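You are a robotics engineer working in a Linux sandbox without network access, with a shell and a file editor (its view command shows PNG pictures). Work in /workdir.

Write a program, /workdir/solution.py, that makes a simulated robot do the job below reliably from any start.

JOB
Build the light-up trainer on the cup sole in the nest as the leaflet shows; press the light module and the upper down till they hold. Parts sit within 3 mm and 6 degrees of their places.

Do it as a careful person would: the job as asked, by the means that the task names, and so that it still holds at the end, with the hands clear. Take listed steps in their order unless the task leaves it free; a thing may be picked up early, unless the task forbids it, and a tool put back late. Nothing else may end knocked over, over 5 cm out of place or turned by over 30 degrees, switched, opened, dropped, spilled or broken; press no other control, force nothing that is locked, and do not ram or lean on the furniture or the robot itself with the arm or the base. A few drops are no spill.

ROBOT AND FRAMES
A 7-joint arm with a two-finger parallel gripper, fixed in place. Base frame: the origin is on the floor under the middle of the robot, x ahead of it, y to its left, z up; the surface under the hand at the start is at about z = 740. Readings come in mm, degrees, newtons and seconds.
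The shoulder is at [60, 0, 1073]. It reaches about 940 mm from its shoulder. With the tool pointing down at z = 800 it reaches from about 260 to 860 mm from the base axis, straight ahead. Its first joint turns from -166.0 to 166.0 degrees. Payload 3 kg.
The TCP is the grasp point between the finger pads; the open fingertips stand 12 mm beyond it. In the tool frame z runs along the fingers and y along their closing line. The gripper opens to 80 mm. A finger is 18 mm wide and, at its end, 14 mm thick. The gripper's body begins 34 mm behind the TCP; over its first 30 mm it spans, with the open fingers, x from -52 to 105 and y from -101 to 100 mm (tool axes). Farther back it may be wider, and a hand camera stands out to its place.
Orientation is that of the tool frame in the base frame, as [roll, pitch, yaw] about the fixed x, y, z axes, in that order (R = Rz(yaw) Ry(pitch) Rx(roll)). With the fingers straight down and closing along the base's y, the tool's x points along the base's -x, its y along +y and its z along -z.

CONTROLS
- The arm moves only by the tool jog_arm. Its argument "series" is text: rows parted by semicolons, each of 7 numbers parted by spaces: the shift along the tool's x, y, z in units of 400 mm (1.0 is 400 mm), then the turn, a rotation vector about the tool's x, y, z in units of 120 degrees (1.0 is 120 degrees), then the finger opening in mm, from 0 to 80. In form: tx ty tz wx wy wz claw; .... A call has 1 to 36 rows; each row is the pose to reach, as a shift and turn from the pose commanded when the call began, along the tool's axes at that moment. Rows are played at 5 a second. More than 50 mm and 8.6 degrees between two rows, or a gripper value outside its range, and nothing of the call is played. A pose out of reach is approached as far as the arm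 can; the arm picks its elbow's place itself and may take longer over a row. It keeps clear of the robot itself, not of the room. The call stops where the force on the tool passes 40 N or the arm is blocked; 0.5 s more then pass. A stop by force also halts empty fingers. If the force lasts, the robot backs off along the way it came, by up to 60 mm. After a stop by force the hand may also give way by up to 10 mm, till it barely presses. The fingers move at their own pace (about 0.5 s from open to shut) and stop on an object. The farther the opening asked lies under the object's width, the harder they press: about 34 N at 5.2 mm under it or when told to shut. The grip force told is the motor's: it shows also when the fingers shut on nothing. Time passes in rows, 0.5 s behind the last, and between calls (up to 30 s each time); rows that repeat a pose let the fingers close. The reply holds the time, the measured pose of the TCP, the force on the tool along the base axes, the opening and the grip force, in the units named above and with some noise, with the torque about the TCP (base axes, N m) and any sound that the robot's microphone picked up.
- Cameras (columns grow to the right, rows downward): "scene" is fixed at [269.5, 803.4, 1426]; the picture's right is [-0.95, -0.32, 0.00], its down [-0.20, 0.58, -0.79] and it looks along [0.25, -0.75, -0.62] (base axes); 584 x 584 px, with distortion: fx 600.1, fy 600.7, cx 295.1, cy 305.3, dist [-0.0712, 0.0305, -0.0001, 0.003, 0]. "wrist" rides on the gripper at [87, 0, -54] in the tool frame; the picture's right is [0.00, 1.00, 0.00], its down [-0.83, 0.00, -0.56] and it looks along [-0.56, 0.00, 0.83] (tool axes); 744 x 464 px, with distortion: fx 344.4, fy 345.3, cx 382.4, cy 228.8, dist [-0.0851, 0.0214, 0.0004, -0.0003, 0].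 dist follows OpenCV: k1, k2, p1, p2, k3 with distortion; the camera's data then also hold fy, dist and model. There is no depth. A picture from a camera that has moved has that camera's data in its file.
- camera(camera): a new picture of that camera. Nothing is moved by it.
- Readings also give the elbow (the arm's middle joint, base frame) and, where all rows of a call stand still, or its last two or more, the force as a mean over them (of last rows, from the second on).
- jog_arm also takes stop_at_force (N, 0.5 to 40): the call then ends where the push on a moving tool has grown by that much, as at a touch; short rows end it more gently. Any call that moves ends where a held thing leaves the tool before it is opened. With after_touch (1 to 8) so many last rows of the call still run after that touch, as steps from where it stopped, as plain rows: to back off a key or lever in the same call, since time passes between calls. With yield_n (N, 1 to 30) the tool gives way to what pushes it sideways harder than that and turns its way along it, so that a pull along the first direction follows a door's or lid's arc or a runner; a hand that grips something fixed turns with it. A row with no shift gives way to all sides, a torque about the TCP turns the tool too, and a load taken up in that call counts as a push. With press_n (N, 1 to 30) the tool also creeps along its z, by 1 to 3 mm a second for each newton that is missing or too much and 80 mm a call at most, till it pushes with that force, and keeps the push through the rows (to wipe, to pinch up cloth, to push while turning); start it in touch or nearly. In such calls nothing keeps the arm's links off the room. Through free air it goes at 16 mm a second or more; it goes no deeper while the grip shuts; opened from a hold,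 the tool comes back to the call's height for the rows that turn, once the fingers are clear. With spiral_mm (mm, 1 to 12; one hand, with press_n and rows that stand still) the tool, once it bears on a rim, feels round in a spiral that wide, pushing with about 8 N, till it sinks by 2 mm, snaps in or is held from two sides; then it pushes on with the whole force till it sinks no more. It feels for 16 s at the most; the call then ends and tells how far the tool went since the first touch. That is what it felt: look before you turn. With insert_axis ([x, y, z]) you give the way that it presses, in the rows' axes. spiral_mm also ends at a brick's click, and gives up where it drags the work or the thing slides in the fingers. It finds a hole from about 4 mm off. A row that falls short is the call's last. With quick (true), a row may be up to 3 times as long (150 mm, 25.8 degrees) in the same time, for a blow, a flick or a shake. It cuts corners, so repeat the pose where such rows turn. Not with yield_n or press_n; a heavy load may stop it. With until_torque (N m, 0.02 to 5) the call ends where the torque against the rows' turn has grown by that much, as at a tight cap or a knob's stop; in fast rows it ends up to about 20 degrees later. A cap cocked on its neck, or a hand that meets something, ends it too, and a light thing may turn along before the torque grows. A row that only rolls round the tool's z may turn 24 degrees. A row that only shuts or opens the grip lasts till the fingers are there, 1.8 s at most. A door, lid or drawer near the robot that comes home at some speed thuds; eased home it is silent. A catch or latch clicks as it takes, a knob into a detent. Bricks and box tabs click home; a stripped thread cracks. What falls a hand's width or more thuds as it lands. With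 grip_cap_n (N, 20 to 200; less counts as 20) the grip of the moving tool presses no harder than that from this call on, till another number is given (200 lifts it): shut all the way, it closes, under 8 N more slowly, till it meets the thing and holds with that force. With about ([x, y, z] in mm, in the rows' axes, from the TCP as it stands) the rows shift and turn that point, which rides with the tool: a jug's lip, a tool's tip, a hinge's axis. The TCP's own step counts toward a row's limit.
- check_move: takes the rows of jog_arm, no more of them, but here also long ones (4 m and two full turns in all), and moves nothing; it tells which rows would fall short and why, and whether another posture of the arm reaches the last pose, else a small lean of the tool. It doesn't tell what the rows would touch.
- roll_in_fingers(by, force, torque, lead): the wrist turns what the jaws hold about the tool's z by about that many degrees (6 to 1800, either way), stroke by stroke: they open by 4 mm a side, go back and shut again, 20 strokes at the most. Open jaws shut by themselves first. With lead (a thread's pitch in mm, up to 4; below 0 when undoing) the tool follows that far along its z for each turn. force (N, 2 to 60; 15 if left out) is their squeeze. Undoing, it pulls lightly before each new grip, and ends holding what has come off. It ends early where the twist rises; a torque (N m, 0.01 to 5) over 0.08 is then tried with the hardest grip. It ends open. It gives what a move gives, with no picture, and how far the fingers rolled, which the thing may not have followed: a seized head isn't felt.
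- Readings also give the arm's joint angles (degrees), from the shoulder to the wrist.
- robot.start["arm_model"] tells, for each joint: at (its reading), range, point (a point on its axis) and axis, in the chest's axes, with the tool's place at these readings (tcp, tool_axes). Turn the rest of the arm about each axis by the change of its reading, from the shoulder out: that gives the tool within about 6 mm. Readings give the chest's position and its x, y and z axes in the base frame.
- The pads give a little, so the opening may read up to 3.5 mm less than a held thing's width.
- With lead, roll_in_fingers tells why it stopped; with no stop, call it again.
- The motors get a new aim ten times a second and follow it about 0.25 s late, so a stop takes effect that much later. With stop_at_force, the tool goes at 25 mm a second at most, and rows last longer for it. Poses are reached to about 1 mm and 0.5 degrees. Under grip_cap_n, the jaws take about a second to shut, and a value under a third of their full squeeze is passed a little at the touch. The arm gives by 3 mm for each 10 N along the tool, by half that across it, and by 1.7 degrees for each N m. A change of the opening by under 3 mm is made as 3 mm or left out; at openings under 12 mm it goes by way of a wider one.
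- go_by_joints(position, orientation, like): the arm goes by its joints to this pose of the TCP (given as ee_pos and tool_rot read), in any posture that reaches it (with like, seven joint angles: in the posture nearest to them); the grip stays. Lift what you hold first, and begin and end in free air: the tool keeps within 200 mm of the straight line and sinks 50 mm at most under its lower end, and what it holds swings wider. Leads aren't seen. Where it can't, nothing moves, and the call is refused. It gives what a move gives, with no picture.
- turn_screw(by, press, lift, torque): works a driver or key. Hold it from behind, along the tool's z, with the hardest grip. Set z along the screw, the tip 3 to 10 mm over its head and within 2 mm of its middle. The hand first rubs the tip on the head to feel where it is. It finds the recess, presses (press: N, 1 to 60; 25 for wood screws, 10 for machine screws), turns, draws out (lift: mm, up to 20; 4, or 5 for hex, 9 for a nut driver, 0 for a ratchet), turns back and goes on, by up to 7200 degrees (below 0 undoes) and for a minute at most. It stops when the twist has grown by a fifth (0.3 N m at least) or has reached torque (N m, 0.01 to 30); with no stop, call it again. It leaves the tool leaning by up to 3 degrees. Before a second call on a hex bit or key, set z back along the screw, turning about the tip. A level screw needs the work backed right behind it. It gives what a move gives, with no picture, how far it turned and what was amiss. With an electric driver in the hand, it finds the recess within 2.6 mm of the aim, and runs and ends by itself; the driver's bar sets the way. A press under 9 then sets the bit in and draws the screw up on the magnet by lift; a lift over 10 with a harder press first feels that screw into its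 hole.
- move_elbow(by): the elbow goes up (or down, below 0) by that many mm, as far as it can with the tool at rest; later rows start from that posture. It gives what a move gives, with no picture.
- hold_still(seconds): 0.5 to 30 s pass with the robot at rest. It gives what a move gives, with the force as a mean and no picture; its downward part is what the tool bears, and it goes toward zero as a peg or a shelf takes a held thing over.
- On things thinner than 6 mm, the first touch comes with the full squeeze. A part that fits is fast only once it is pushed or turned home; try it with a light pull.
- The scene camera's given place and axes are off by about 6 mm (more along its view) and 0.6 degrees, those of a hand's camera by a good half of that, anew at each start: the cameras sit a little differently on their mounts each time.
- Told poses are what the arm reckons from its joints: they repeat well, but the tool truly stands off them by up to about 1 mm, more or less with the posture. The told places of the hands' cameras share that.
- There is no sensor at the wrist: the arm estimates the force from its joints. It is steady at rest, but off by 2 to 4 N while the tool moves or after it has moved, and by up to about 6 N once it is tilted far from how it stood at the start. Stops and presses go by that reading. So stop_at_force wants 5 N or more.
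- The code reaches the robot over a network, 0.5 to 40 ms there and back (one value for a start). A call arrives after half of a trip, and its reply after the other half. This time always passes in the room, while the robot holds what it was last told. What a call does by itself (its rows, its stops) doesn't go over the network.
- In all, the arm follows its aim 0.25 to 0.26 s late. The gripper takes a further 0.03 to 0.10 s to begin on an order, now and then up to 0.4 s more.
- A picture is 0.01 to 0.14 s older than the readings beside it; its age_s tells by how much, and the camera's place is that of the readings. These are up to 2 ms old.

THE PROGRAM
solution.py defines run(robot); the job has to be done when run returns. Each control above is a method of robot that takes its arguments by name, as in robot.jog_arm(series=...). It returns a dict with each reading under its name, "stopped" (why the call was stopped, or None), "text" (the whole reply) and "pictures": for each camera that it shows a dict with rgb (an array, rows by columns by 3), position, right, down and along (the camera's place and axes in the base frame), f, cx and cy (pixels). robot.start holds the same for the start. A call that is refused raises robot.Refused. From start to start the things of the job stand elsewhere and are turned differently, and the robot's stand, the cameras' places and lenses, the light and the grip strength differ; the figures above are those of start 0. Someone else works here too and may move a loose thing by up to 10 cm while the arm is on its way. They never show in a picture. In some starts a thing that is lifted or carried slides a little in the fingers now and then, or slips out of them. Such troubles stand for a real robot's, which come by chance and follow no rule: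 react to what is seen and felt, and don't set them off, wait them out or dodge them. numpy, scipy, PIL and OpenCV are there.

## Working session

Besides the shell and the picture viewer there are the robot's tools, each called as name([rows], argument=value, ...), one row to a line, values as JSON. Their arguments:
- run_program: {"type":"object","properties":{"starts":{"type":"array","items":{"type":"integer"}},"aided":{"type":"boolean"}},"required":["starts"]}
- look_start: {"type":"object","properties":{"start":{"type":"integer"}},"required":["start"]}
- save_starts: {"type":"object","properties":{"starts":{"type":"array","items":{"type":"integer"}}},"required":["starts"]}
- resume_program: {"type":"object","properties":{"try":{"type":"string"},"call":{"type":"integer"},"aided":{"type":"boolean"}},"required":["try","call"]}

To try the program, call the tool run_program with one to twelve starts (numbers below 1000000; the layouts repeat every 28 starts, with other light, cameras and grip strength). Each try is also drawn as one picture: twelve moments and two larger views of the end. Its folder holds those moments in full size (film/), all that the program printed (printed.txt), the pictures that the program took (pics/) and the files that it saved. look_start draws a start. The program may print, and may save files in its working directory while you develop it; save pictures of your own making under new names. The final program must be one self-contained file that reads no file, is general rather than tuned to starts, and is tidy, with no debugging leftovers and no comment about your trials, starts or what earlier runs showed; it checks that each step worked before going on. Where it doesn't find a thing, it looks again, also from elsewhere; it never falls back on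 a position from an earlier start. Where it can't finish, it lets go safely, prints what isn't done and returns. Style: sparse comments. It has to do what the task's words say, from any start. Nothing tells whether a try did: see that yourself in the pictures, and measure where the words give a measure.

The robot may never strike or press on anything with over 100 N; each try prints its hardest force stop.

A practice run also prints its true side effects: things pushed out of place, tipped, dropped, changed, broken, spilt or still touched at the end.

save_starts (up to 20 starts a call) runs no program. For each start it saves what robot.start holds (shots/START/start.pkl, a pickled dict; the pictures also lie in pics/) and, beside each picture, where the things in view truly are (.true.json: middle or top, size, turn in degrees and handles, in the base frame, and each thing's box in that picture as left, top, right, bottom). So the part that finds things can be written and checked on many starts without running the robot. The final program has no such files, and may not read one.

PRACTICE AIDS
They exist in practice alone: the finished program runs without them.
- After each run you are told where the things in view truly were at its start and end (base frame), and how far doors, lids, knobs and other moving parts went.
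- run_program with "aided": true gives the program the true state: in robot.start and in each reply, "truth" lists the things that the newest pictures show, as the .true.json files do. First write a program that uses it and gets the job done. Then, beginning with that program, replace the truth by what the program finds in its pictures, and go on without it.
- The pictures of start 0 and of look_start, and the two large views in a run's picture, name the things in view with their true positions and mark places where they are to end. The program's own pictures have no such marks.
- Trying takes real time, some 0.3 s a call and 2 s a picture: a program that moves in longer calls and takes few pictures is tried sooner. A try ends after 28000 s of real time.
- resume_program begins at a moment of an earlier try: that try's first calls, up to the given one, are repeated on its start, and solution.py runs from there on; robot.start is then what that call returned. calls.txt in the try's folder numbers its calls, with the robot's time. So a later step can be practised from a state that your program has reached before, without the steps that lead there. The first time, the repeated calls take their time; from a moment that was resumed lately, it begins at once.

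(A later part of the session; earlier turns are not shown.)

```bash
cd /workdir && cat dev/src/30_arm.py dev/src/40_bench.py dev/src/50_grips.py
```

```text
# ---------------------------------------------------------------- the arm

TIP = vec(0, 0, 12)
HAND = [Solid(p) for p in (np.vstack([box(-22, 22, -101, 101, -34, -34), box(-32, 32, -103, 103, -105, -65)]),
                           box(-53, -25, -18, 18, -80, -37),
                           np.vstack([box(97, 97, -16, 16, -43, -43), box(76, 110, -16, 16, -80, -58)]),
                           box(-42, 42, -92, 104, -145, -100),
                           slab(disc(52, 8), -265, -100))]
SHANK = np.vstack([box(-9, 9, 9, 14, -1, -1), box(-10.5, 10.5, 12, 26, -34, -19)])
BALL = Solid(66 * np.vstack([lift(disc(0.72, 6), -0.75), lift(disc(1.08, 8), 0.0), lift(disc(0.72, 6), 0.75), UP, -UP]))


class Mishap(Exception):
    """A step went wrong and may be tried again."""


@cache
def finger_solids(width):
    """The pads with the gap between them, and the shanks."""
    half = width / 2 + 14
    return [Solid(box(-9, 9, -half, half, -6, 12))] + [Solid((SHANK + (0, width / 2, 0)) * (1, s, 1)) for s in (1, -1)]


def fingers(pose, width):
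    return [piece.at(pose) for piece in finger_solids(round(width, 1))]


def pointing(at, yaw, lean=0.0):
    """A tool pose with the fingers down, or leaning about their closing line; the camera is on the -x side."""
    return Pose(at, rz(yaw) @ DOWN @ ry(lean))


def line(a, b, step=40.0, swing=8.0):
    """Poses from a, exclusive, to b."""
    d, w = b.p - a.p, rotvec(b.R @ a.R.T)
    n = int(np.ceil(max(np.linalg.norm(d) / step, np.linalg.norm(w) / swing, 1e-6)))
    return [a.moved(np.r_[d, w] * k / n) for k in range(1, n + 1)]


class Arm:
    def __init__(self, robot):
        self.robot, self.mount, self.bias = robot, Pose(), np.zeros(3)
        model = robot.start['arm_model']
        chest = vec(*robot.start['chest position'])
        self.zero, self.limits = vec(*model['at']), vec(*model['range'])
        self.pivots, self.axes = vec(*model['point']) + chest, unit(vec(*model['axis']))
        self.tcp = Pose(chest + model['tcp'], Rotation.from_matrix(vec(*model['tool_axes']).T).as_matrix())
        self.shoulder = self.pivots[0]
        self.snaps, self.holding, self.let_go_at = 0, False, None
        self.evidence = np.c_[np.diag([0.3, 0.3, 0.3, 0.001]), np.zeros(4)]
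        self.read(robot.start)
        self.aim, self.claw = self.pose, min(self.width, 80.0)
        self.compare(robot.start['pictures']['wrist'])

    def read(self, reply):
        self.last = reply
        self.pose = Pose(self.bias + reply['ee_pos'], Rotation.from_euler('xyz', reply['tool_rot'], True).as_matrix())
        self.width = reply['width']
        self.snaps += any('heard' in row and 'snap' in row for row in reply['text'].splitlines())

    def compare(self, pic):
        """Fits the bias of the tool's readings, and how far the camera's told place lies ahead along its view."""
        A = np.c_[np.eye(3), pic['along']]
        self.evidence += A.T @ np.c_[A, (told_pose(pic) @ CAMERA.inv).p - self.last['ee_pos']]
        *bias, ahead = np.linalg.solve(self.evidence[:, :4], self.evidence[:, 4])
        self.pose, self.aim = self.pose + (bias - self.bias), self.aim + (bias - self.bias)
        self.bias = vec(*bias)
        return ahead

    def look(self):
        reply = {**self.last, **self.robot.camera(camera='wrist')}
        return View(reply, 'wrist', self.mount, self.compare(reply['pictures']['wrist']))

    # Kinematics

    def polar(self, pose):
        """Bearing, radius and height about the shoulder, then the tool's yaw and lean relative to the bearing."""
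        d = pose.p - self.shoulder
        R = rz(-heading(d)) @ pose.R @ DOWN
        axis = np.cross(UP, R[:, 2])
        lean = axis * np.degrees(np.arccos(np.clip(R[2, 2], -1, 1))) / (np.linalg.norm(axis) + 1e-12)
        yaw = wrap(heading((turn(-lean) @ R)[:, 0]) - 45) + 45
        return vec(heading(d), np.hypot(d[0], d[1]), pose.p[2], yaw, lean[0], lean[1])

    def unpolar(self, c):
        return flat(*self.shoulder[:2], 0, c[0]) @ Pose((c[1], 0, c[2]), turn([c[4], c[5], 0]) @ rz(c[3]) @ DOWN)

    def effort(self, a, b):
        """Degrees that the wrist has to turn between two poses."""
        return np.linalg.norm((self.polar(a) - self.polar(b))[3:])

    def posture(self, pose, spare=7.0):
        """The places of the joints with the elbow up, or None where the pose is out of reach."""
        c = self.polar(pose)
        q = vec(c[0], 0.14 * (c[1] - 330), 0, 150 - 0.13 * (c[1] - 200), 0, 50, -c[3])
        free = [0, 1, 3, 4, 5, 6]
        for _ in range(14):
            T, places, axes = Pose(), [], []
            for pivot, axis, R in zip(self.pivots, self.axes, turn(self.axes * (q - self.zero)[:, None])):
                places.append(T(pivot))
                axes.append(T.R @ axis)
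                T = T @ Pose(pivot - R @ pivot, R)
            T = T @ self.tcp
            error = np.r_[pose.p - T.p, 4 * rotvec(pose.R @ T.R.T)]
            if np.linalg.norm(error) < 1:
                inner = np.all((q > self.limits[:, 0] + spare) & (q < self.limits[:, 1] - spare))
                return places if inner and q[3] > 25 + spare else None
            J = np.c_[np.radians(np.cross(axes, T.p - vec(*places))), 4 * vec(*axes)][free]
            step = np.linalg.solve(J @ J.T + 0.01 * np.eye(6), J @ error)
            q[free] += step * min(1, 30 / abs(step).max())
        return None

    def room(self, pose, width, obstacles, enough, least=0.0, spare=7.0):
        """The clearance of fingers, hand and forearm at a pose, up to `enough`; negative where it is under `least`."""
        room = min(clearance(fingers(pose, width), obstacles, enough),
                   clearance([piece.at(pose) for piece in HAND], obstacles, enough + 4) - 4)
        joints = self.posture(pose, spare) if room >= least else None
        if joints:
            forearm = [BALL.at(Pose(p)) for p in np.linspace(joints[3], joints[4], 6)]
            room = min(room, clearance(forearm, obstacles, enough))
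        return room if joints and room >= least else -1.0

    def arc(self, a, b, step):
        """Poses from a, exclusive, to b, swinging about the shoulder and inside the last joint's range."""
        a, d = self.polar(a), self.polar(b) - self.polar(a)
        way = np.linalg.norm([np.radians(d[0]) * (a[1] + max(d[1], 0)), d[1], d[2]])
        swing = np.hypot(d[0] + d[3], np.hypot(d[4], d[5])) + 0.5 * min(abs(d[0]), np.hypot(d[4], d[5]))
        n = int(np.ceil(max(way / step, swing / (step / 5.5), 1e-6)))
        return [self.unpolar(a + d * k / n) for k in range(1, n + 1)]

    # Motion

    def play(self, poses, **options):
        """Runs through the poses; true where it was stopped on the way."""
        for k in range(0, len(poses), 36):
            steps = [self.aim.inv @ pose for pose in poses[k:k + 36]]
            series = '; '.join('%.6f %.6f %.6f %.6f %.6f %.6f %.2f' % (*s.p / 400, *rotvec(s.R) / 120, self.claw)
                               for s in steps)
            self.read(self.robot.jog_arm(series=series, **options))
            self.aim = poses[k:k + 36][-1]
            off, askew = self.aim.gap(self.pose)
            if self.last['stopped'] or off > 2.5 or askew > 1.2 or 'press_n' in options:
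                self.aim = self.pose
            if self.holding and self.width < self.claw + 2:
                self.holding, self.let_go_at = False, self.pose.p
                raise Mishap('the part left the fingers')
            if self.last['stopped']:
                return True
            if 'out of reach' in self.last['text'] and (off > 4 or askew > 2):
                raise Mishap('a pose was out of reach')
        return False

    def go(self, poses):
        if self.play(poses + poses[-1:]):
            raise Mishap('the arm was stopped: ' + self.last['stopped'])

    def move(self, pose, step=25.0):
        self.go(line(self.aim, pose, step, step / 5))

    def settle(self, pose, within=0.35):
        """Goes to a pose nearby, aiming off by what the readings show to be left."""
        self.move(pose, 10)
        for _ in range(5):
            error = np.r_[self.pose.p - pose.p, rotvec(self.pose.R @ pose.R.T)]
            if np.linalg.norm(error[:3]) < within and abs(error[5]) < within:
                break
            aim = self.aim.moved(-0.6 * error)
            self.go([aim + 2.5 * UP, aim])

    def touch(self, pose, force=6.0, step=1.5):
        """Goes slowly toward a pose; true if it is stopped twice at one place on the way."""
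        for _ in range(5):
            before = self.pose
            if not self.play(line(self.aim, pose, step, 2) + [pose], stop_at_force=force):
                return False
            if self.pose.gap(before)[0] < 0.7:
                break
        return True

    def press(self, force):
        self.play([self.aim] * 6, press_n=force)

    def open(self, width):
        if self.holding:
            self.let_go_at = self.pose.p
        self.holding, self.claw = False, float(np.clip(width, 0, 80))
        self.play([self.aim] * 2)

    def grip(self, width, doubt):
        """Shuts the fingers on something of about this width; true if that is what they find."""
        self.open(width - doubt - 9)
        self.play([self.aim] * 2)
        self.holding = self.claw + 2 < self.width < width + doubt + 1.5 and self.last['gripper_force'] > 10
        return self.holding

    def raise_elbow(self):
        if abs(self.last['joint angles'][2]) > 15:
            self.read(self.robot.move_elbow(by=300))
            self.aim = self.pose


# ---------------------------------------------------------------- the bench
# Its frame: origin on the top under the sole, x along the bench, y away from the robot.

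WORK_AREA = rounded(1160, 720, 10) + (-25, -20)
LEAFLET_ZONE = Solid(np.vstack([box(-290, 290, 165, 440, 0, 0), box(-290, 290, 315, 440, 270, 270)]))
SURROUNDINGS = [Solid(box(-1500, 1500, -1500, 1500, -200, -1.5)), Solid(box(-1500, 1500, 410, 900, 0, 1200)),
                Solid(box(580, 1500, -300, 410, 0, 50))]


class Bench:
    """What is known to stand where."""

    def __init__(self, sole, shoulder):
        self.sole, self.shoulder = sole, shoulder
        self.frame = flat(*sole.p[:2], TABLE, sole.yaw + (180 if sole.inv(shoulder)[1] > 0 else 0))
        self.nest, self.walls, self.cup = [s.at(sole) for s in NEST], [s.at(sole) for s in WALLS], CUP.at(sole)
        self.fixed = [solid.at(self.frame) for solid in SURROUNDINGS] + self.nest
        self.leaflet = LEAFLET_ZONE.at(self.frame)
        self.loose, self.fitted = [], []

    def obstacles(self, but=None):
        """The cup counts as filled, except when a part is to be fetched from it."""
        cup = self.walls if but and not but.on_bench else [self.cup]
        return self.fixed + [self.leaflet] + cup + [part.solid for part in self.loose + self.fitted if part is not but]

    def within(self, point):
        return inside(WORK_AREA, self.frame.inv(point))[0] > 0

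    def unblocked(self, view, kind, on_bench=True):
        """The view without what may hide a part of this kind or be taken for one."""
        solids = [self.leaflet.points] + [part.solid.points for part in self.loose if part.kind is UPPER]
        if on_bench:
            solids += [solid.points for solid in (*self.nest, self.cup)]
        else:
            solids += [part.solid.points for part in self.loose if part.kind is kind and part.on_bench]
            solids += [part.solid.points for part in self.fitted if part.kind is kind]
            if kind.small:
                sight = unit(self.sole.inv(view.eye.p) - lift(WALL, 0.0))
                solids += [wall.points for wall, s, n in zip(self.walls, sight, OUTWARD) if s[:2] @ n > -0.08]
        return view.without(solids[:1] if kind is UPPER else solids)

    def update(self, view, kinds=KINDS, distance=480):
        """Takes in what a picture shows of the parts on the bench; gives those that it found."""
        def near(point):
            return np.linalg.norm(point - view.eye.p) < distance and self.within(point)

        found = []
        for kind in kinds:
            clear = self.unblocked(view, kind)
            new = find_parts(clear, kind, near)
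            if not kind.small:
                new = sorted(new, key=lambda part: part.score)[-1:]
            for old in [part for part in self.loose if part.kind is kind]:
                twins = [part for part in new if np.linalg.norm(part.middle - old.middle) < (14 if kind.small else 120)]
                right, shown = filled(clear, kind, old.pose)
                if twins and distance > 400 and twins[0].score < old.score and right > 0.6:
                    new.remove(twins[0])
                elif twins or (near(old.middle) and shown > 0.6 and right < 0.25):
                    self.loose.remove(old)
            self.loose += new
            found += new
        return found

    def spots(self, kind, near, obstacles):
        """Places of open bench in easy reach, nearest first; if possible with room for the hand at any turn."""
        places = self.frame(vec(*[(x, y, 0) for x in range(-460, 381, 30) for y in range(-300, 121, 30)]))
        places = places[np.argsort(np.linalg.norm(places - near, axis=1))]
        reach = np.linalg.norm((places - self.shoulder)[:, :2], axis=1)
        edge = inside(WORK_AREA, self.frame.inv(places))
        for space, hand in ((65, 120), (50, 50)) if kind.small else ((135, 135), (110, 110), (60, 60)):
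            zone = [Solid(slab(disc(space, 12), 2, 50)), Solid(slab(disc(hand, 12), 55, 200))]
            free = [p for p in places[(reach > 400) & (reach < 690) & (edge > space)]
                    if clearance([solid.at(Pose(p)) for solid in zone], obstacles, 1) > 0]
            if len(free) > 3:
                break
        return free


# ---------------------------------------------------------------- grips

BITE = 3.8
WAIST = vec(-3, 0.2)
LEANS = (0, 15, -15, 28, -28, 38, -38, 44, 50)


class Grip:
    """The tool's pose in a part's frame, the part's width between the fingers, and the doubt about that width."""

    def __init__(self, pose, width, doubt=0.0):
        self.pose, self.width, self.doubt = pose, width, doubt


def both_ways(pose, width, doubt=0.0):
    """A grip with the camera on either side."""
    return [Grip(pose @ flat(0, 0, 0, side), width, doubt) for side in (0, 180)]


def pocket_grips(pocket):
    """Only the top edge is taken, so that the part is in its pocket before the fingertips meet its neighbours."""
    tool = pointing(TIP + (*pocket.off, HEIGHT - BITE), pocket.yaw)
    return both_ways(tool, np.ptp(tool.inv(pocket.kind.points)[:, 1]))


def waist_grips(lean=0.0, shift=0.0):
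    tips = pointing((*WAIST + (shift, 0), 1.5 + 9 * abs(np.sin(np.radians(lean)))), 0, lean)
    return both_ways(back(tips, TIP[2]), 40.6, 5)


def cone_grips(lean=0.0, skew=0.0):
    """The last's cone is taken lengthwise."""
    return both_ways(Pose((*CONE, UPPER_HEIGHT - 1), rz(skew) @ rx(-lean) @ rz(90) @ DOWN), 63.0)


def vamp_grips(part):
    """Grips between the sole and the vamp of an upper that lies on its side, the deepest and squarest first."""
    side, grips = np.sign(part.pose.R[2, 1]), []
    for x, lean, roll in product((40, 55, 70), (0, 15, 30, -10), (0, 10, 20, 30, 40)):
        height = np.interp(x, (40, 70), (56, 44))
        for grip in both_ways(Pose((x, 10 * side, height / 2), rx(-side * (90 + roll)) @ DOWN @ ry(lean)), 0):
            for by in range(-2, 22, 2):
                if clearance([piece.at(back(grip.pose, by)) for piece in HAND], [UPPER.body], 4) >= 4:
                    grips.append((by + roll / 2 + x / 10, Grip(back(grip.pose, by), height + 8, 12)))
                    break
    return [grip for _, grip in sorted(grips, key=lambda g: g[0])]


def ways_to_move(part):
    """Grips on a part however it lies, each with the attitude to set it down in and a cost."""
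    if part.kind is MIDSOLE:
        return [(grip, np.eye(3), abs(lean) + 2 * abs(shift))
                for lean in LEANS[:-2] for shift in (0, -8, -16) for grip in waist_grips(lean, shift)]
    if part.kind is UPPER:
        side = np.sign(part.pose.R[2, 1]) if part.pose.tilt > 45 else 0
        leans = side * vec(48, 55, 65, 78, 90, 102) if side else vec(0, 20, -20, 40, -40)
        # The upper's weight turns it a little further in the fingers.
        return [(grip, rx(7 * side), abs(lean) / 3 + abs(skew))
                for lean in leans for skew in (0, 10, -10, 20, -20) for grip in cone_grips(lean, skew)]
    return [move for yaw, cost in closing_lines(part) for move in ways_across(part, yaw, cost)]


def closing_lines(part):
    """Headings across a small part, each with a cost that grows where the jaws would not meet it squarely."""
    widths = np.ptp(part.solid.points[:, :2] @ disc(1, 180)[:90].T, axis=0)
    square = [k for k in range(90) if widths[k] <= min(widths[k - 6], widths[k - 1], widths[k - 89], widths[k - 84])]
    slope = abs(np.roll(widths, 3) - np.roll(widths, -3))
    return [(2 * k, 0) for k in square] + [(2 * k, 60 * slope[k] + 60 * (widths[k] - widths.min() > 1))
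                                           for k in range(0, 90, 9)]


def sides(part, yaw, within):
    """Points spread over the two sides of a part that jaws closing along this heading meet first."""
    reach, rng = part.solid.points @ rz(yaw)[:, 0], np.random.default_rng(0)
    corners = [part.solid.points[r > r.max() - within] for r in (reach, -reach)]
    return [rng.dirichlet(np.full(len(c), 1 / len(c)), 200) @ c for c in corners]


def ways_across(part, yaw, cost):
    """A part that is tipped is turned about the closing line, far enough to fall upright."""
    def tilt(R):
        return Pose(R=R).tilt if part.kind is MODULE else np.degrees(np.arccos(min(abs(R[2, 2]), 1)))

    R, moves, tipped = part.pose.R, [], part.on_bench and not part.upright
    faces, width = sides(part, yaw, 1 + min(cost / 30, 3)), np.ptp(part.solid.points @ rz(yaw)[:, 0])
    doubt = max(0 if part.on_bench else 5, width - 8 if cost > 50 else 0)
    for side, lean, past, off in product((90, -90), LEANS, (3, -1, -4), (0, 6, -6)):
        tool = pointing(part.middle, yaw + side, lean) @ Pose((off, 0, past - TIP[2]))
        tool += UP * max(0, part.solid.low[2] + 1.5 - min(f.low[2] for f in fingers(tool, 0)))
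        bite = min(np.minimum(9 - abs(x), TIP[2] - z).max() for x, _, z in (tool.inv(face).T for face in faces))
        if bite < 1.8:
            continue
        grip, price = Grip(part.pose.inv @ tool, width, doubt), cost + abs(lean) + 2 * abs(off) + 10 * max(6 - bite, 0)
        moves.append((grip, R, price + 400 * tipped))
        for swing in (84, -84, 77, -77, 70, -70, 63, -63) if tipped else ():
            turned = turn(tool.R[:, 1] * swing) @ R
            if tilt(turned) < tilt(R) - abs(swing) + 3:
                moves.append((grip, turned, price + 5 * (90 - abs(swing))))
    return moves
```

```bash
cd /workdir && sed -n 1,280p dev/src/60_job.py
```

```text
# ---------------------------------------------------------------- the job

class Missing(Mishap):
    """A part is nowhere to be seen."""


LOOKOUTS = [(x, y, 0) for x in (-410, -140, 130, 390) for y in (-200, 150 if abs(x) > 200 else 90)]
PECKS = [np.zeros(2), *disc(1.2, 6), np.zeros(2), *disc(2.2, 6) @ rz(30)[:2, :2]]


class Job:
    def __init__(self, robot):
        self.robot, self.arm, self.rng = robot, Arm(robot), np.random.default_rng(1)
        self.bench = self.sole = None
        self.kind = self.grip = self.held = self.held_seen = None
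        self.setbacks, self.pardoned = 0, False

    # Getting about

    def travel(self, goal):
        """Goes up, across and down to a pose, as low as is clear for the arm and what it holds."""
        arm, obstacles = self.arm, self.bench.obstacles()
        step = 28.0 if arm.holding else 40.0
        load = self.kind.solid.at(self.held) if arm.holding else None
        margin = 20 if load and self.kind is UPPER else 10

        def clear(pose):
            if load and clearance([load.at(pose)], obstacles, margin) < margin:
                return False
            return arm.room(pose, max(arm.claw, arm.width), obstacles, 10, 10, 3) > 0

        def drawn_in(pose):
            c = arm.polar(pose)
            return arm.unpolar(vec(c[0], 520, c[2], np.clip(c[3], -60, 150), 0, 0))

        low = min(arm.aim.p[2], goal.p[2])
        for detour, height in product((False, True), np.arange(low, max(low + 1, 1050), 20)):
            a, b = [pose + UP * max(0, height - pose.p[2]) for pose in (arm.aim, goal)]
            stops = [a, drawn_in(a), drawn_in(b), b] if detour else [a, b]
            across = [pose for p, q in zip(stops, stops[1:]) for pose in arm.arc(p, q, step)]
            if all(map(clear, [a, *across[::-1]])):
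                arm.go(line(arm.aim, a, step) + [a] + across + [b] + line(b, goal, 25))
                return arm.raise_elbow()
        raise Mishap('no clear way was found')

    def look_at(self, target, distance, leans=(18, 0, 32), yaws=range(0, 360, 30), away_from=None):
        """A picture with the target in its middle."""
        arm, obstacles = self.arm, self.bench.obstacles()
        for further, lean in product((0, 60, 130), leans):
            eyes = [pointing((0, 0, 0), yaw, lean) for yaw in yaws]
            poses = [e + (target - (e @ CAMERA)((0, 0, distance + further))) for e in eyes]
            for pose in sorted(poses, key=lambda p: arm.effort(p, arm.aim)):
                if away_from and pose.R[:, 0] @ away_from.R[:, 0] > 0.5:
                    continue
                if arm.room(pose, arm.claw, obstacles, 16, 16) > 0:
                    self.travel(pose)
                    return arm.look()
        raise Mishap('no place to look from')

    # Finding things

    def find_nest(self):
        """Follows up likely places in the first pictures, then in pictures all round, from high above the bench."""
        arm = self.arm

        def look_out(bearing, radius):
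            arm.go(arm.arc(arm.aim, arm.unpolar(vec(bearing, np.clip(radius, 330, 560), 1050, 0, 0, 0)), 40))
            return arm.look()

        def leads(views):
            found = [match_pockets(view, rough) for view in views for _, rough in nest_candidates(view)]
            return sorted([f for f in found if arm.polar(f[1])[1] < 850], key=lambda f: -f[0])

        first = [View(self.robot.start, camera) for camera in ('scene', 'wrist')]
        for bearing in (None, 0, 50, 100, -50, -100):
            for _, rough in leads(first if bearing is None else [look_out(bearing, 450)])[:2]:
                c = arm.polar(rough)
                view = look_out(c[0], c[1] - 120)
                score, sole = max([match_pockets(view, rough)] + leads([view]), key=lambda f: f[0])
                log('nest', score, sole)  #D
                if score > 0.45:
                    self.sole, self.bench = sole, Bench(sole, arm.shoulder)
                    return
        raise Mishap('the nest was not found')

    def measure_nest(self):
        """Finds the sole's exact pose and the hand camera's offset."""
        arm, bearing = self.arm, self.arm.polar(self.sole)[0]
        views = [self.look_at(self.sole.p, distance, (lean, 12), bearing + yaw + vec(0, 20, -20))
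                 for yaw, lean, distance in ((-90, 0, 220), (0, 0, 240), (45, 25, 250), (90, 0, 220), (180, 0, 220))]
        mount, sole, error = calibrate(views, self.sole)
        log('calibrated', mount, sole, error)  #D
        if error > 0.5:
            self.find_nest()
            raise Mishap('the pictures of the sole do not agree')
        arm.mount, self.sole, self.bench = mount, sole, Bench(sole, arm.shoulder)

    def measure_leaflet(self):
        """Till the leaflet has been seen, the arm keeps out of the whole strip behind the nest."""
        frame = self.bench.frame
        for x, distance in ((0, 380), (-120, 330), (120, 330), (0, 480)):
            view = self.look_at(frame((x, 290, 110)), distance, (-20, -10, 0), frame.yaw + vec(90, 105, 75))
            leaflet = find_leaflet(view, frame + frame.R[:, 1] * 220)
            if leaflet:
                self.bench.leaflet = leaflet.solid
                break

    def survey(self, kind=None, near=None, shift=0):
        """Looks over the bench, all of it or till a part of this kind shows clearly."""
        places = [self.bench.frame(p) + shift * vec(1, 0.6, 0) for p in LOOKOUTS]
        while places:
            near = self.arm.aim.p if near is None or kind is None else near
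            places.sort(key=lambda p: -np.linalg.norm(p - near))
            try:
                view = self.look_at(places.pop(), 340, (12, 0, 28), away_from=self.arm.aim if shift else None)
            except Mishap:
                continue
            if any(part.kind is kind and part.score > 0.7 for part in self.bench.update(view)):
                break
        log('survey', [(p.kind.name, p.middle.round().tolist(), round(p.pose.tilt), round(p.score, 2)) for p in self.bench.loose])  #D

    def examine(self, part):
        """The part as a close look shows it, or None where it isn't there."""
        kind, views = part.kind, []
        for leans in ((20, 32, 0), (32, 20, 0)):
            view = self.look_at(part.middle, 190 if kind.small else 270, leans,
                                away_from=views[0].tool if views else None)
            views.append(view)
            found = self.bench.update(view, KINDS if kind.small else [kind], 400)
            found = [p for p in found if p.kind is kind and p.score > 0.68]
            found.sort(key=lambda p: np.linalg.norm(p.middle - part.middle))
            log('examine', kind.name, [(p.pose, round(p.score, 2)) for p in found])  #D
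            if found and np.linalg.norm(found[0].middle - part.middle) < 40:
                if kind is UPPER and not found[0].upright:
                    with suppress(Mishap):
                        views.append(self.look_at(part.middle, 270, (5, 20, 32), away_from=view.tool))
                    self.bench.loose.remove(found[0])
                    found[0] = Part(kind, fit(views[-2:], kind, found[0].pose, np.eye(6), (12, 8, 5, 3, 3), 5)[0])
                    self.bench.loose.append(found[0])
                    log('  refined', found[0].pose)  #D
                return found[0]
            if part not in self.bench.loose and not any(p.kind is kind for p in self.bench.loose):
                break
        self.bench.loose = [p for p in self.bench.loose
                            if p.kind is not kind or np.linalg.norm(p.middle - part.middle) > 20]
        return None

    def search(self, kind, place):
        """A part that lies anyhow near a place, as pictures from three sides show it, or None."""
        arm, target, views = self.arm, vec(*place[:2], self.sole.p[2]), []
        arm.claw = 0.0
        if not kind.small:
            arm.move(arm.aim + UP * np.clip(940 - arm.aim.p[2], 0, 200))
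        for yaw in sorted((-75, 45, 165), key=lambda a: abs(a - arm.polar(arm.aim)[3])):
            yaws = heading(target - arm.shoulder) + yaw + vec(0, 25, -25)
            with suppress(Mishap):
                views.append(self.look_at(target, 210 if kind.small else 360, (17, 27, 5), yaws))
        part = find_stray([self.bench.unblocked(view, kind, False) for view in views], kind, self.bench.within)
        log('search', kind.name, part and (self.sole.inv @ part.pose, self.sole.inv(part.middle), part.on_bench), truth(self))  #D
        return part

    def locate(self, kind):
        near, shifts = self.arm.aim.p, [0, None, 70, -70]
        for _ in range(14):
            known = [part for part in self.bench.loose if part.kind is kind]
            if known:
                near = max(known, key=lambda p: min(p.score, 0.8) - np.linalg.norm(p.middle - self.arm.aim.p) / 3000)
                part, near = self.examine(near), near.middle
                if part:
                    return part
            elif shifts:
                shift = shifts.pop(0)
                if shift is None:
                    self.retrieve(self.search(kind, self.sole.p))
                else:
                    self.survey(kind, near, shift)
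        raise Missing('no %s was found' % kind.name)

    # Handling

    def opening(self, part, tool, grip):
        """The finger opening with which this pose can be reached round a part, and the room that it leaves."""
        obstacles = self.bench.obstacles(part)
        for extra, least in ((16, 2.9), (11, 2), (6, 2) if part.on_bench else (5, 0.3))[:2 if part.kind is UPPER else 3]:
            width = min(grip.width + extra, 80)
            room = self.arm.room(tool, width, obstacles, 6, least)
            if room > 0 and all(self.arm.room(back(tool, d), width, obstacles, 2, min(least, 2)) > 0 for d in (15, 45)):
                return width, room + extra / 4
        return 0, 0

    def grasp(self, part, pose, grip, opening, rise=25):
        """Takes a part, which stands at this pose, after a last look at it."""
        arm, kind = self.arm, part.kind
        level = ON_LEVEL[:3 if kind.period or not part.upright else 2]
        arm.claw = opening
        self.travel(back(pose @ grip.pose, 45))
        view = self.bench.unblocked(arm.look(), kind, part.on_bench)
        right, shown = filled(view, kind, pose)
        seen, share = fit([view], kind, pose, level, (6, 3, 2))
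        log('last look', kind.name, pose.inv @ seen, np.round([right, shown, share], 2), 'opening', round(opening, 1))  #D
        if shown > 0.3 and right < (0.7 if kind.small else 0.5) and right + share < 1.1:
            raise Mishap('the %s is not where it was seen' % kind.name)
        if shown > 0.6 and share > 0.6 and kind.small and part.on_bench:
            pose = seen
        tool = pose @ grip.pose
        arm.move(back(tool, 20 if part.on_bench else 30))
        if arm.touch(back(tool, 1), 8, 3):
            arm.move(back(tool, 45))
            raise Mishap('the fingers met something beside the %s' % kind.name)
        arm.settle(tool, 0.4 if kind.small and part.on_bench else 0.8)
        self.kind, self.grip, self.held = kind, grip, grip.pose.inv + arm.pose.inv(tool.p) * (1, 0, 1)
        if not arm.grip(grip.width, grip.doubt):
            log('missed', arm.width, grip.width)  #D
            arm.open(opening)
            arm.move(back(tool, 45))
            raise Mishap('the fingers missed the %s' % kind.name)
        self.bench.loose.remove(part)
        self.held_seen, arm.snaps = self.in_hand(arm.look()), 0
        log('gripped', arm.width, 'held', self.held @ grip.pose, 'seen', self.held_seen[0] @ grip.pose, round(self.held_seen[1], 2), 'N', arm.last['gripper_force'])  #D
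        arm.move(arm.aim + rise * UP, 8)

    def in_hand(self, view):
        """The held part's pose in the tool's frame, free to sink and to swing between the pads; and how well it fits."""
        squash = 1 if self.kind is UPPER else min(1, (self.arm.width + 0.7) / self.grip.width)
        pose, (_, y, z) = view.tool @ Pose(R=np.diag([1, squash, 1])) @ self.held, view.tool.R.T
        swing = np.r_[np.radians(np.cross(y, pose.p - view.tool(0.7 * TIP))), y]
        free = vec(np.r_[z, 0, 0, 0], swing * (0.2 if self.kind.small else 1))
        pose, share = fit([view], self.kind, pose, free, (11 if self.kind.small else 24, 9, 5, 3, 2), 3)
        return Pose(R=np.diag([1, 1 / squash, 1])) @ view.tool.inv @ pose, share

    def landing(self, grip, kind, attitude, spots, obstacles):
        """The tool pose at which a part in this attitude can be set down on open bench, or None."""
        arm, tool = self.arm, Pose(R=attitude) @ grip.pose
        low = min((kind.points @ attitude.T)[:, 2].min(), min(f.low[2] for f in fingers(tool, 0)) - 1.5)
        if min(piece.at(tool).low[2] for piece in HAND) - low < 5:
            return None
        rest, shuffle = Pose(-low * UP, attitude), 300 if kind.small and abs(attitude[2, 2]) < 0.5 else 0
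        for spot in spots[:40:3]:
            poses = [resting(kind, rest, yaw, kind.middle, spot) for yaw in range(0, 360, 30)]
            for pose in sorted(poses, key=lambda p: arm.effort(p @ grip.pose, arm.aim) + shuffle * self.rng.random()):
                tool = pose @ grip.pose
                if clearance([kind.solid.at(pose + 4 * UP)], obstacles[1:], 15) >= 15 and all(
                        arm.room(p, grip.width + 16, obstacles, 2, 2, 12) > 0 for p in (tool, back(tool, 50))):
                    return tool
        return None

    def set_down(self, landing):
        arm, kind = self.arm, self.kind
        self.travel(landing + 30 * UP)
        arm.move(landing + (5 if kind.small else 12) * UP, 10)
        arm.touch(landing - (8 if kind is UPPER else 0.5) * UP, 6, 2)
        self.leave()

    def leave(self):
        """Lets go of a part that is down on the bench."""
        arm, kind, pose = self.arm, self.kind, self.arm.pose @ self.held
        arm.open(self.grip.width + 8)
        arm.open(self.grip.width + 16)
        arm.move(back(arm.aim, 50), 12)
        rest = max(kind.rests, key=lambda r: r.R[2] @ pose.R[2])
        self.bench.loose.append(Part(kind, resting(kind, rest, pose.yaw, kind.middle, pose(kind.middle))))
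        arm.let_go_at = None

    def shift(self, part):
        """Puts a part onto open bench, upright if that can be done in one go."""
        obstacles = self.bench.obstacles(part)
        spots = self.bench.spots(part.kind, part.middle, obstacles)
        if part.upright and part.on_bench:
            spots = [spot for spot in spots if np.linalg.norm(spot - part.middle) > 45]
        chance = 12 * self.setbacks
        for grip, attitude, _ in sorted(ways_to_move(part), key=lambda m: m[2] + chance * self.rng.random()):
            opening = self.opening(part, part.pose @ grip.pose, grip)[0]
            landing = opening and self.landing(grip, part.kind, attitude, spots, obstacles)
            if landing:
                log('shift', part.kind.name, self.arm.polar(part.pose @ grip.pose).round(), self.arm.polar(landing).round())  #D
                self.grasp(part, part.pose, grip, opening)
                return self.set_down(landing)
        if part.kind is UPPER and part.on_bench and not part.upright:
            return self.slide(part)
        raise Mishap('the %s cannot be taken where it lies' % part.kind.name)
```

```bash
cd /workdir && sed -n 281,545p dev/src/60_job.py; cat dev/load.py; cat dev/st.py; cat dev/v.py
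```

```text
    def slide(self, part):
        """Draws the upper over the bench by its vamp, since it would swing if it were lifted there."""
        arm, grips = self.arm, vamp_grips(part)
        grips = [grip for grip in grips if self.opening(part, part.pose @ grip.pose, grip)[0]]
        for grip in grips[2 * self.setbacks % max(len(grips), 1):][:24:3]:
            tool = part.pose @ grip.pose
            way = self.way_over_bench(part, tool + 5 * UP)
            if way:
                log('slide', grip.pose, [arm.polar(w).round()[[0, 1, 3]].tolist() for w in way])  #D
                self.grasp(part, part.pose, grip, self.opening(part, tool, grip)[0], 5)
                try:
                    return arm.go([pose for a, b in zip(way, way[1:]) for pose in line(a, b, 12, 4)] + [way[-1] - 5 * UP])
                finally:
                    self.leave()
        raise Mishap('the upper cannot be reached')

    def way_over_bench(self, part, tool):
        """Tool poses that take the upper round what stands in its way, till it lies free with its cone in easy reach."""
        arm, obstacles = self.arm, self.bench.obstacles(part)
        load, cone = part.solid.at(tool.inv), tool.inv(part.pose(UPPER.patches[0].middle))
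        least = min(clearance([part.solid], obstacles[1:]) - 2, 12)
        queue, seen = [(0, [(0, 0, 0)])], set()
        while queue and len(seen) < 1500:
            cost, way = heappop(queue)
            if way[-1] in seen:
                continue
            seen.add(way[-1])
            poses = [tool.moved(vec(*node) * (20, 20, 8) @ ON_LEVEL) for node in way]
            room = clearance([load.at(poses[-1])], obstacles[1:], 50)
            if room < least or not self.bench.within(poses[-1].p) or arm.room(poses[-1], 70, obstacles, 2, 2, 4) < 0:
                continue
            left = max(np.linalg.norm((poses[-1](cone) - arm.shoulder)[:2]) - 720, 0) + 50 - room
            if left < 1 and len(way) > 1:
                return poses
            for step in product((-1, 0, 1), repeat=3):
                heappush(queue, (left + 6 * len(way) + np.linalg.norm(step), way + [tuple(np.add(way[-1], step))]))
        return None

    def retrieve(self, part):
        """Sees to it that a stray part lies on the bench."""
        if part:
            self.bench.loose.append(part)
            if not part.on_bench:
                self.arm.let_go_at = part.middle
                self.shift(part)
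        self.arm.let_go_at = None

    def recover(self, seat):
        """After a mishap, brings the part in question back to the bench; true if it sits in its seat already."""
        arm, kind = self.arm, self.kind
        self.bench.loose = [part for part in self.bench.loose if part.on_bench]
        if arm.holding:
            self.put_down()
        if arm.let_go_at is None:
            return False
        part = self.search(kind, arm.let_go_at)
        if arm.snaps and kind in (MODULE, UPPER):
            return True
        self.pardoned = part and part.sits_at(seat) and not self.pardoned
        if not self.pardoned:
            self.retrieve(part)
        return self.pardoned

    def put_down(self):
        arm, obstacles = self.arm, self.bench.obstacles()
        arm.move(arm.aim + UP * np.clip(self.sole.p[2] + 45 - self.kind.solid.at(arm.aim @ self.held).low[2], 0, 50), 8)
        spots = self.bench.spots(self.kind, arm.aim.p, obstacles)
        for attitude in (np.eye(3), (arm.aim @ self.held).R)[::-1 if self.kind.small else 1]:
            landing = self.landing(self.grip, self.kind, attitude, spots, obstacles)
            if landing:
                return self.set_down(landing @ self.grip.pose.inv @ self.held.inv)
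        raise Mishap('there is no place to put the %s down' % self.kind.name)

    def take(self, kind, grips, seat):
        """Picks up a part by one of the grips that suit its seat, moving it first where none of them can be had."""
        arm = self.arm
        grips = [grip for grip in grips if arm.posture(seat @ grip.pose, 12)] or grips
        for _ in range(5):
            part, options = self.locate(kind), []
            for grip, spin in product(grips, range(0, 360, kind.period or 15)) if part.upright else ():
                pose = part.pose @ flat(0, 0, 0, spin)
                opening, room = self.opening(part, pose @ grip.pose, grip)
                if opening:
                    turning = arm.effort(pose @ grip.pose, arm.aim) + arm.effort(pose @ grip.pose, seat @ grip.pose)
                    options.append((room - turning / 200 + self.setbacks * self.rng.random(), pose, grip, opening))
            if options:
                return self.grasp(part, *max(options, key=lambda o: o[0])[1:])
            self.shift(part)
        raise Mishap('the %s cannot be brought into a good place' % kind.name)

    def bring(self, seat, above, empty=()):
        """Carries the held part over its seat; gives the tool pose at which it is seated, allowing for any slide."""
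        self.travel(self.sole @ (seat + above) @ self.held.inv)
        view = self.arm.look()
        (before, fitted_before), (now, fitted) = self.held_seen, self.in_hand(view)
        if empty:
            solids = [(view.tool @ now)(self.kind.points)] + [part.solid.points for part in self.bench.fitted]
            self.sole = track_sole(view.without(solids), self.sole, empty)
        slide = now @ before.inv
        sunk, swung = slide(0.7 * TIP)[2] - 0.7 * TIP[2], rotvec(slide.R)[1]
        log('hover', self.kind.name, 'slide', slide(0.7 * TIP) - 0.7 * TIP, round(swung, 1), round(fitted, 2), self.arm.width, self.arm.last['gripper_force'])  #D
        if fitted > 0.5 * fitted_before > 0.1:
            if abs(swung) > 10:
                raise Mishap('the %s has turned in the fingers' % self.kind.name)
            if self.kind.small:
                self.held += UP * np.clip(sunk - 0.5, 0, BITE - 1)
            elif sunk > 1.5 or abs(swung) > 1.5:
                self.held = slide @ self.held
        return self.sole @ seat @ self.held.inv

    def lower(self, goal, start, deep_enough, way_out=0.0):
        """Lowers the held part from `start` over its seat, feeling round while it stands on an edge."""
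        arm = self.arm
        for peck in PECKS:
            shift = self.sole.R @ np.r_[peck, 0]
            arm.settle(goal + shift + start * UP)
            arm.touch(arm.aim - (start + 2) * UP)
            log('lower', peck.round(1), self.sole.R.T @ (arm.pose.p - goal.p), 'tip', self.sole.inv(arm.pose(TIP))[2].round(2))  #D
            if 2 < arm.pose.p[2] - goal.p[2] < deep_enough + 2.5:
                arm.press(8)
                log('  pressed', self.sole.R.T @ (arm.pose.p - goal.p), 'tip', self.sole.inv(arm.pose(TIP))[2].round(2))  #D
            height = arm.pose.p[2] - goal.p[2]
            if height < deep_enough:
                return
            arm.move(arm.aim + max(start - height, 1) * UP, 3)
        arm.move(goal + way_out + (start + 4) * UP, 4)
        raise Mishap('the %s does not go in' % self.kind.name)

    def feel(self, top):
        """Touches down with shut fingers on a point of the sole's frame; gives how far above it they stop."""
        arm = self.arm
        arm.open(0)
        if arm.width > 3:
            arm.holding = True
            raise Mishap('the %s is still between the fingers' % self.kind.name)
        tools = [self.sole @ pointing(top + TIP, yaw) for yaw in (90, -90)]
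        if top[0] < -80:
            tools = [tool @ flat(0, 0, 0, 90) for tool in tools]
        tool = min(tools, key=lambda t: arm.effort(t, arm.aim) + (0 if arm.posture(t) else 999))
        if arm.aim.gap(tool + 20 * UP)[0] > 30 or arm.aim.gap(tool)[1] > 25:
            self.travel(tool + 30 * UP)
        arm.move(tool + 12 * UP, 8)
        arm.touch(tool - 3 * UP, 7, 2)
        log('felt', top, round(arm.pose.p[2] - tool.p[2], 2))  #D
        return arm.pose.p[2] - tool.p[2]

    def press_home(self):
        """Pushes on, harder and harder, till the catch has been heard."""
        for force in (12, 22, 30, 30):
            self.arm.press(force)
            log('press', force, self.sole.inv(self.arm.pose(TIP)), self.arm.snaps)  #D
            if self.arm.snaps and force > 12:
                return True
        return False

    # The leaflet's steps

    def check(self, kind, seat, felt_right, distance):
        """Accepts a part as fitted if it felt right and a picture shows it in its seat."""
        self.arm.move(self.arm.aim + 40 * UP, 10)
        self.bench.fitted.append(Part(kind, seat))
        try:
            view = self.look_at(self.sole((0, 0, 8)), distance, (26, 34, 18), self.sole.yaw + vec(90, -90))
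        finally:
            part = self.bench.fitted.pop()
        pose, share = fit([view], kind, seat, ON_LEVEL[:3 if kind.period else 2], (6, 4, 2))
        right = filled(view, kind, pose)[0]
        log('sits', kind.name, seat.inv @ pose, round(share, 2), round(right, 2), truth(self))  #D
        seen_right = Part(kind, pose).sits_at(seat) and share > 0.25 and right > 0.7
        if not (felt_right and (seen_right or kind in (MODULE, UPPER))):
            raise Mishap('the %s does not sit right' % kind.name)
        self.bench.fitted.append(part)
        self.arm.let_go_at = None

    def fit_part(self, pocket):
        arm, kind, seat = self.arm, pocket.kind, self.sole @ pocket.seat
        if not self.recover(seat):
            self.take(kind, pocket_grips(pocket), seat)
            # At the heel the fingers only fit between the walls when they come from the toe's side.
            inward = 10 if pocket.off[0] else 0
            goal = self.bring(pocket.seat, vec(inward, 0, 42), POCKETS[POCKETS.index(pocket):])
            aside = self.sole.R[:, 0] * inward
            arm.move(goal + aside + 28 * UP, 10)
            if arm.touch(goal + aside + 12 * UP, 8, 4):
                raise Mishap('something lies in the way of the %s' % kind.name)
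            self.lower(goal, POCKET_DEPTH + 1.5, 4.5, aside)
            arm.open(self.grip.width + (3.5 if inward else 2))
            if inward:
                arm.move(arm.aim + 2 * aside, 4)
                if arm.width < self.grip.width + 2:
                    arm.move(arm.aim + aside, 4)
            arm.move(arm.aim + 18 * UP, 5)
        height = self.feel(pocket.seat((*np.clip(pocket.off, -3, 3), HEIGHT)))
        self.check(kind, self.sole @ pocket.seat, height < 3.5 and self.press_home() if kind is MODULE else abs(height) < 1.8, 185)

    def fit_midsole(self):
        arm, seat = self.arm, self.sole @ MIDSOLE_SEAT
        if not self.recover(seat):
            self.take(MIDSOLE, waist_grips(), seat)
            self.lower(self.bring(MIDSOLE_SEAT, 36 * UP), 16, 3)
            arm.open(self.grip.width + 2.5)
            arm.move(arm.aim + 25 * UP, 5)
        toe = self.feel(UPPER_SEAT((65, 0, 0)))
        arm.move(arm.aim + 20 * UP)
        self.check(MIDSOLE, seat, max(toe, self.feel(UPPER_SEAT((-70, 0, 0)))) < 2, 220)

    def fit_upper(self):
        arm, seat = self.arm, self.sole @ UPPER_SEAT
        if not self.recover(seat):
            self.take(UPPER, cone_grips(), seat)
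            self.lower(self.bring(UPPER_SEAT, 32 * UP), 9, 3.5)
            arm.open(78)
            arm.move(arm.aim + 35 * UP, 8)
        self.check(UPPER, seat, self.feel(UPPER_SEAT((-50, 0, UPPER_HEIGHT))) < 4.5 and self.press_home(), 320)

    def steps(self):
        yield 'finding the nest', self.find_nest
        yield 'measuring the sole', self.measure_nest
        yield 'finding the leaflet', self.measure_leaflet
        yield 'looking over the bench', self.survey
        for pocket in POCKETS:
            yield 'fitting the ' + pocket.kind.name, partial(self.fit_part, pocket)
        yield 'fitting the midsole', self.fit_midsole
        yield 'fitting the upper', self.fit_upper

    def attempt(self, step):
        self.pardoned = False
        for self.setbacks in range(12):
            try:
                step()
                return True
            except (Mishap, self.robot.Refused) as trouble:
                print('Trouble:', trouble)
                log('  at', self.sole and self.sole.inv @ self.arm.pose, self.arm.width, self.arm.last['stopped'], truth(self))  #D
                if isinstance(trouble, Missing):
                    break
        return False

    def stand_clear(self):
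        """Lets go of what is still held, on the bench or else on what lies beneath, and lifts the hand."""
        arm = self.arm
        with suppress(Mishap, self.robot.Refused):
            if arm.holding:
                self.put_down()
        with suppress(Mishap, self.robot.Refused):
            if arm.holding:
                arm.touch(arm.aim + UP * (TABLE + 15 - arm.aim.p[2]), 8, 4)
                arm.open(self.grip.width + 12)
            arm.move(arm.aim + UP * np.clip(980 - arm.aim.p[2], 0, 250))


def run(robot):
    job = Job(robot)
    steps = list(job.steps())
    try:
        while steps and job.attempt(steps[0][1]):
            steps.pop(0)
    finally:
        job.stand_clear()
        print('Not done: ' + ', '.join(name for name, _ in steps) if steps else 'The trainer is built.')
import glob,sys,json,pickle,time
sys.path.insert(0,'/workdir/dev')
for _f in sorted(glob.glob('/workdir/dev/src/*.py')): exec(compile(open(_f).read(),_f,'exec'))
from show import grid
np.set_printoptions(suppress=True,precision=2,linewidth=200)
def rep(run,n): return pickle.load(open(glob.glob('/workdir/runs/%s/%s.pkl'%('%03d_*'%run if isinstance(run,int) else '%03d_start%s'%tuple(map(int,run.split(':'))),n))[0],'rb'))
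def shot(s): return pickle.load(open(f'/workdir/shots/{s}/start.pkl','rb'))
def truth(s):
    T={}
    for c in('scene','wrist'):
        for t in json.load(open(f'/workdir/shots/{s}/pics/000_{c}.true.json'))['things']: T[(t['name'],tuple(t['centre']))]=t
    return list(T.values())
CAM=Pose((87,0,-54),Rotation.from_matrix(vec((0,1,0),(-.8272,0,-.562),(-.562,0,.8272)).T).as_matrix())
_rep=rep
def rep(run,n,w=80):
    r=_rep(run,n)
    if 'ee_pos' not in r:
        p=r['pictures']['wrist']; T=Pose(p['position'],Rotation.from_matrix(vec(p['right'],p['down'],p['along']).T).as_matrix())@CAM.inv
        r.update(ee_pos=T.p,tool_rot=Rotation.from_matrix(T.R).as_euler('xyz',True),width=w)
    return r
M0=Pose((1.73,1.19,1.64),turn([-0.16,0.2,-0.28]))
def log(*a): pass
def V(run,n):
    r=_rep(run,n if isinstance(n,str) else 'p%d'%n); return View(r,'wrist',Pose(*r['mount']))
def TR(run,n): return _rep(run,'p%d'%n).get('truth')
def draw(v,kind,pose,col=(255,255,0),im=None):
    im=v.pic['rgb'].copy() if im is None else im
    for p in kind.patches:
        if p.shows(pose,v.eye):
            uv=v.project(pose(p.points)); cv2.polylines(im,[np.int32(uv[hull(uv)]*16)],True,col,1,cv2.LINE_AA,4)
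    return im
import sys,glob,re,numpy as np
np.set_printoptions(suppress=True,precision=1,linewidth=200)
L={}; S={}; F={}; C=[]
for d in sorted(sum([glob.glob('/workdir/runs/%s_start*'%r) for r in sys.argv[1:]],[])):
    kind=None; cur=None
    for l in open(d+'/log.txt'):
        if m:=re.search(r'hover (\w+ ?\w*) slide',l): kind=m[1]; cur=[]; L.setdefault(kind,[]).append((d.split('start')[1],cur))
        elif m:=re.search(r'lower .* tip (\S+)',l): cur.append(m[1][:4])
        elif m:=re.search(r'pressed .* tip (\S+)',l): cur[-1]+='>'+m[1][:4]
        elif m:=re.search(r'sits (\w+ ?\w*) \((\S+) (\S+) \S+ \| \S+ \S+ (\S+)\) (\S+) (\S+)',l): S.setdefault(m[1],[]).append(list(map(float,m.groups()[1:])))
        elif m:=re.search(r'felt \[.*\] (\S+)',l): F.setdefault(kind,[]).append(float(m[1]))
        elif m:=re.search(r'(leaflet|calibrated) (.*)',l): C.append(d.split('start')[1]+' '+m[2][:100])
for k,v in L.items():
    print(k,'|',' '.join(c[0] for s,c in v if len(c)==1)); [print('     ',s,*c) for s,c in v if len(c)>1]
for k,v in S.items(): v=np.array(v); print(k,'max off',abs(v[:,:3]).max(0),'min share/right',v[:,3].min(),v[:,4].min(),'felt',min(F[k]),max(F[k]))
if len(C)<30: print('\n'.join(C))
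exec(open('/workdir/dev/load.py').read())
run=sys.argv[1] if ':' in sys.argv[1] else int(sys.argv[1]); names=sys.argv[2].split(','); cols=int(sys.argv[3]) if len(sys.argv)>3 else 2
crop=eval(sys.argv[4]) if len(sys.argv)>4 else (0,744,0,464); s=float(sys.argv[5]) if len(sys.argv)>5 else 1
ims=[]
for n in names:
    r=_rep(run,n); im=list(r['pictures'].values())[0]['rgb'][crop[2]:crop[3],crop[0]:crop[1]].copy()
    im=cv2.resize(im,None,fx=s,fy=s,interpolation=cv2.INTER_CUBIC if s>1 else cv2.INTER_AREA)
    cv2.putText(im,n,(4,14),0,0.5,(255,0,0)); ims.append(im)
grid(ims,cols,'dev/a.png')
```

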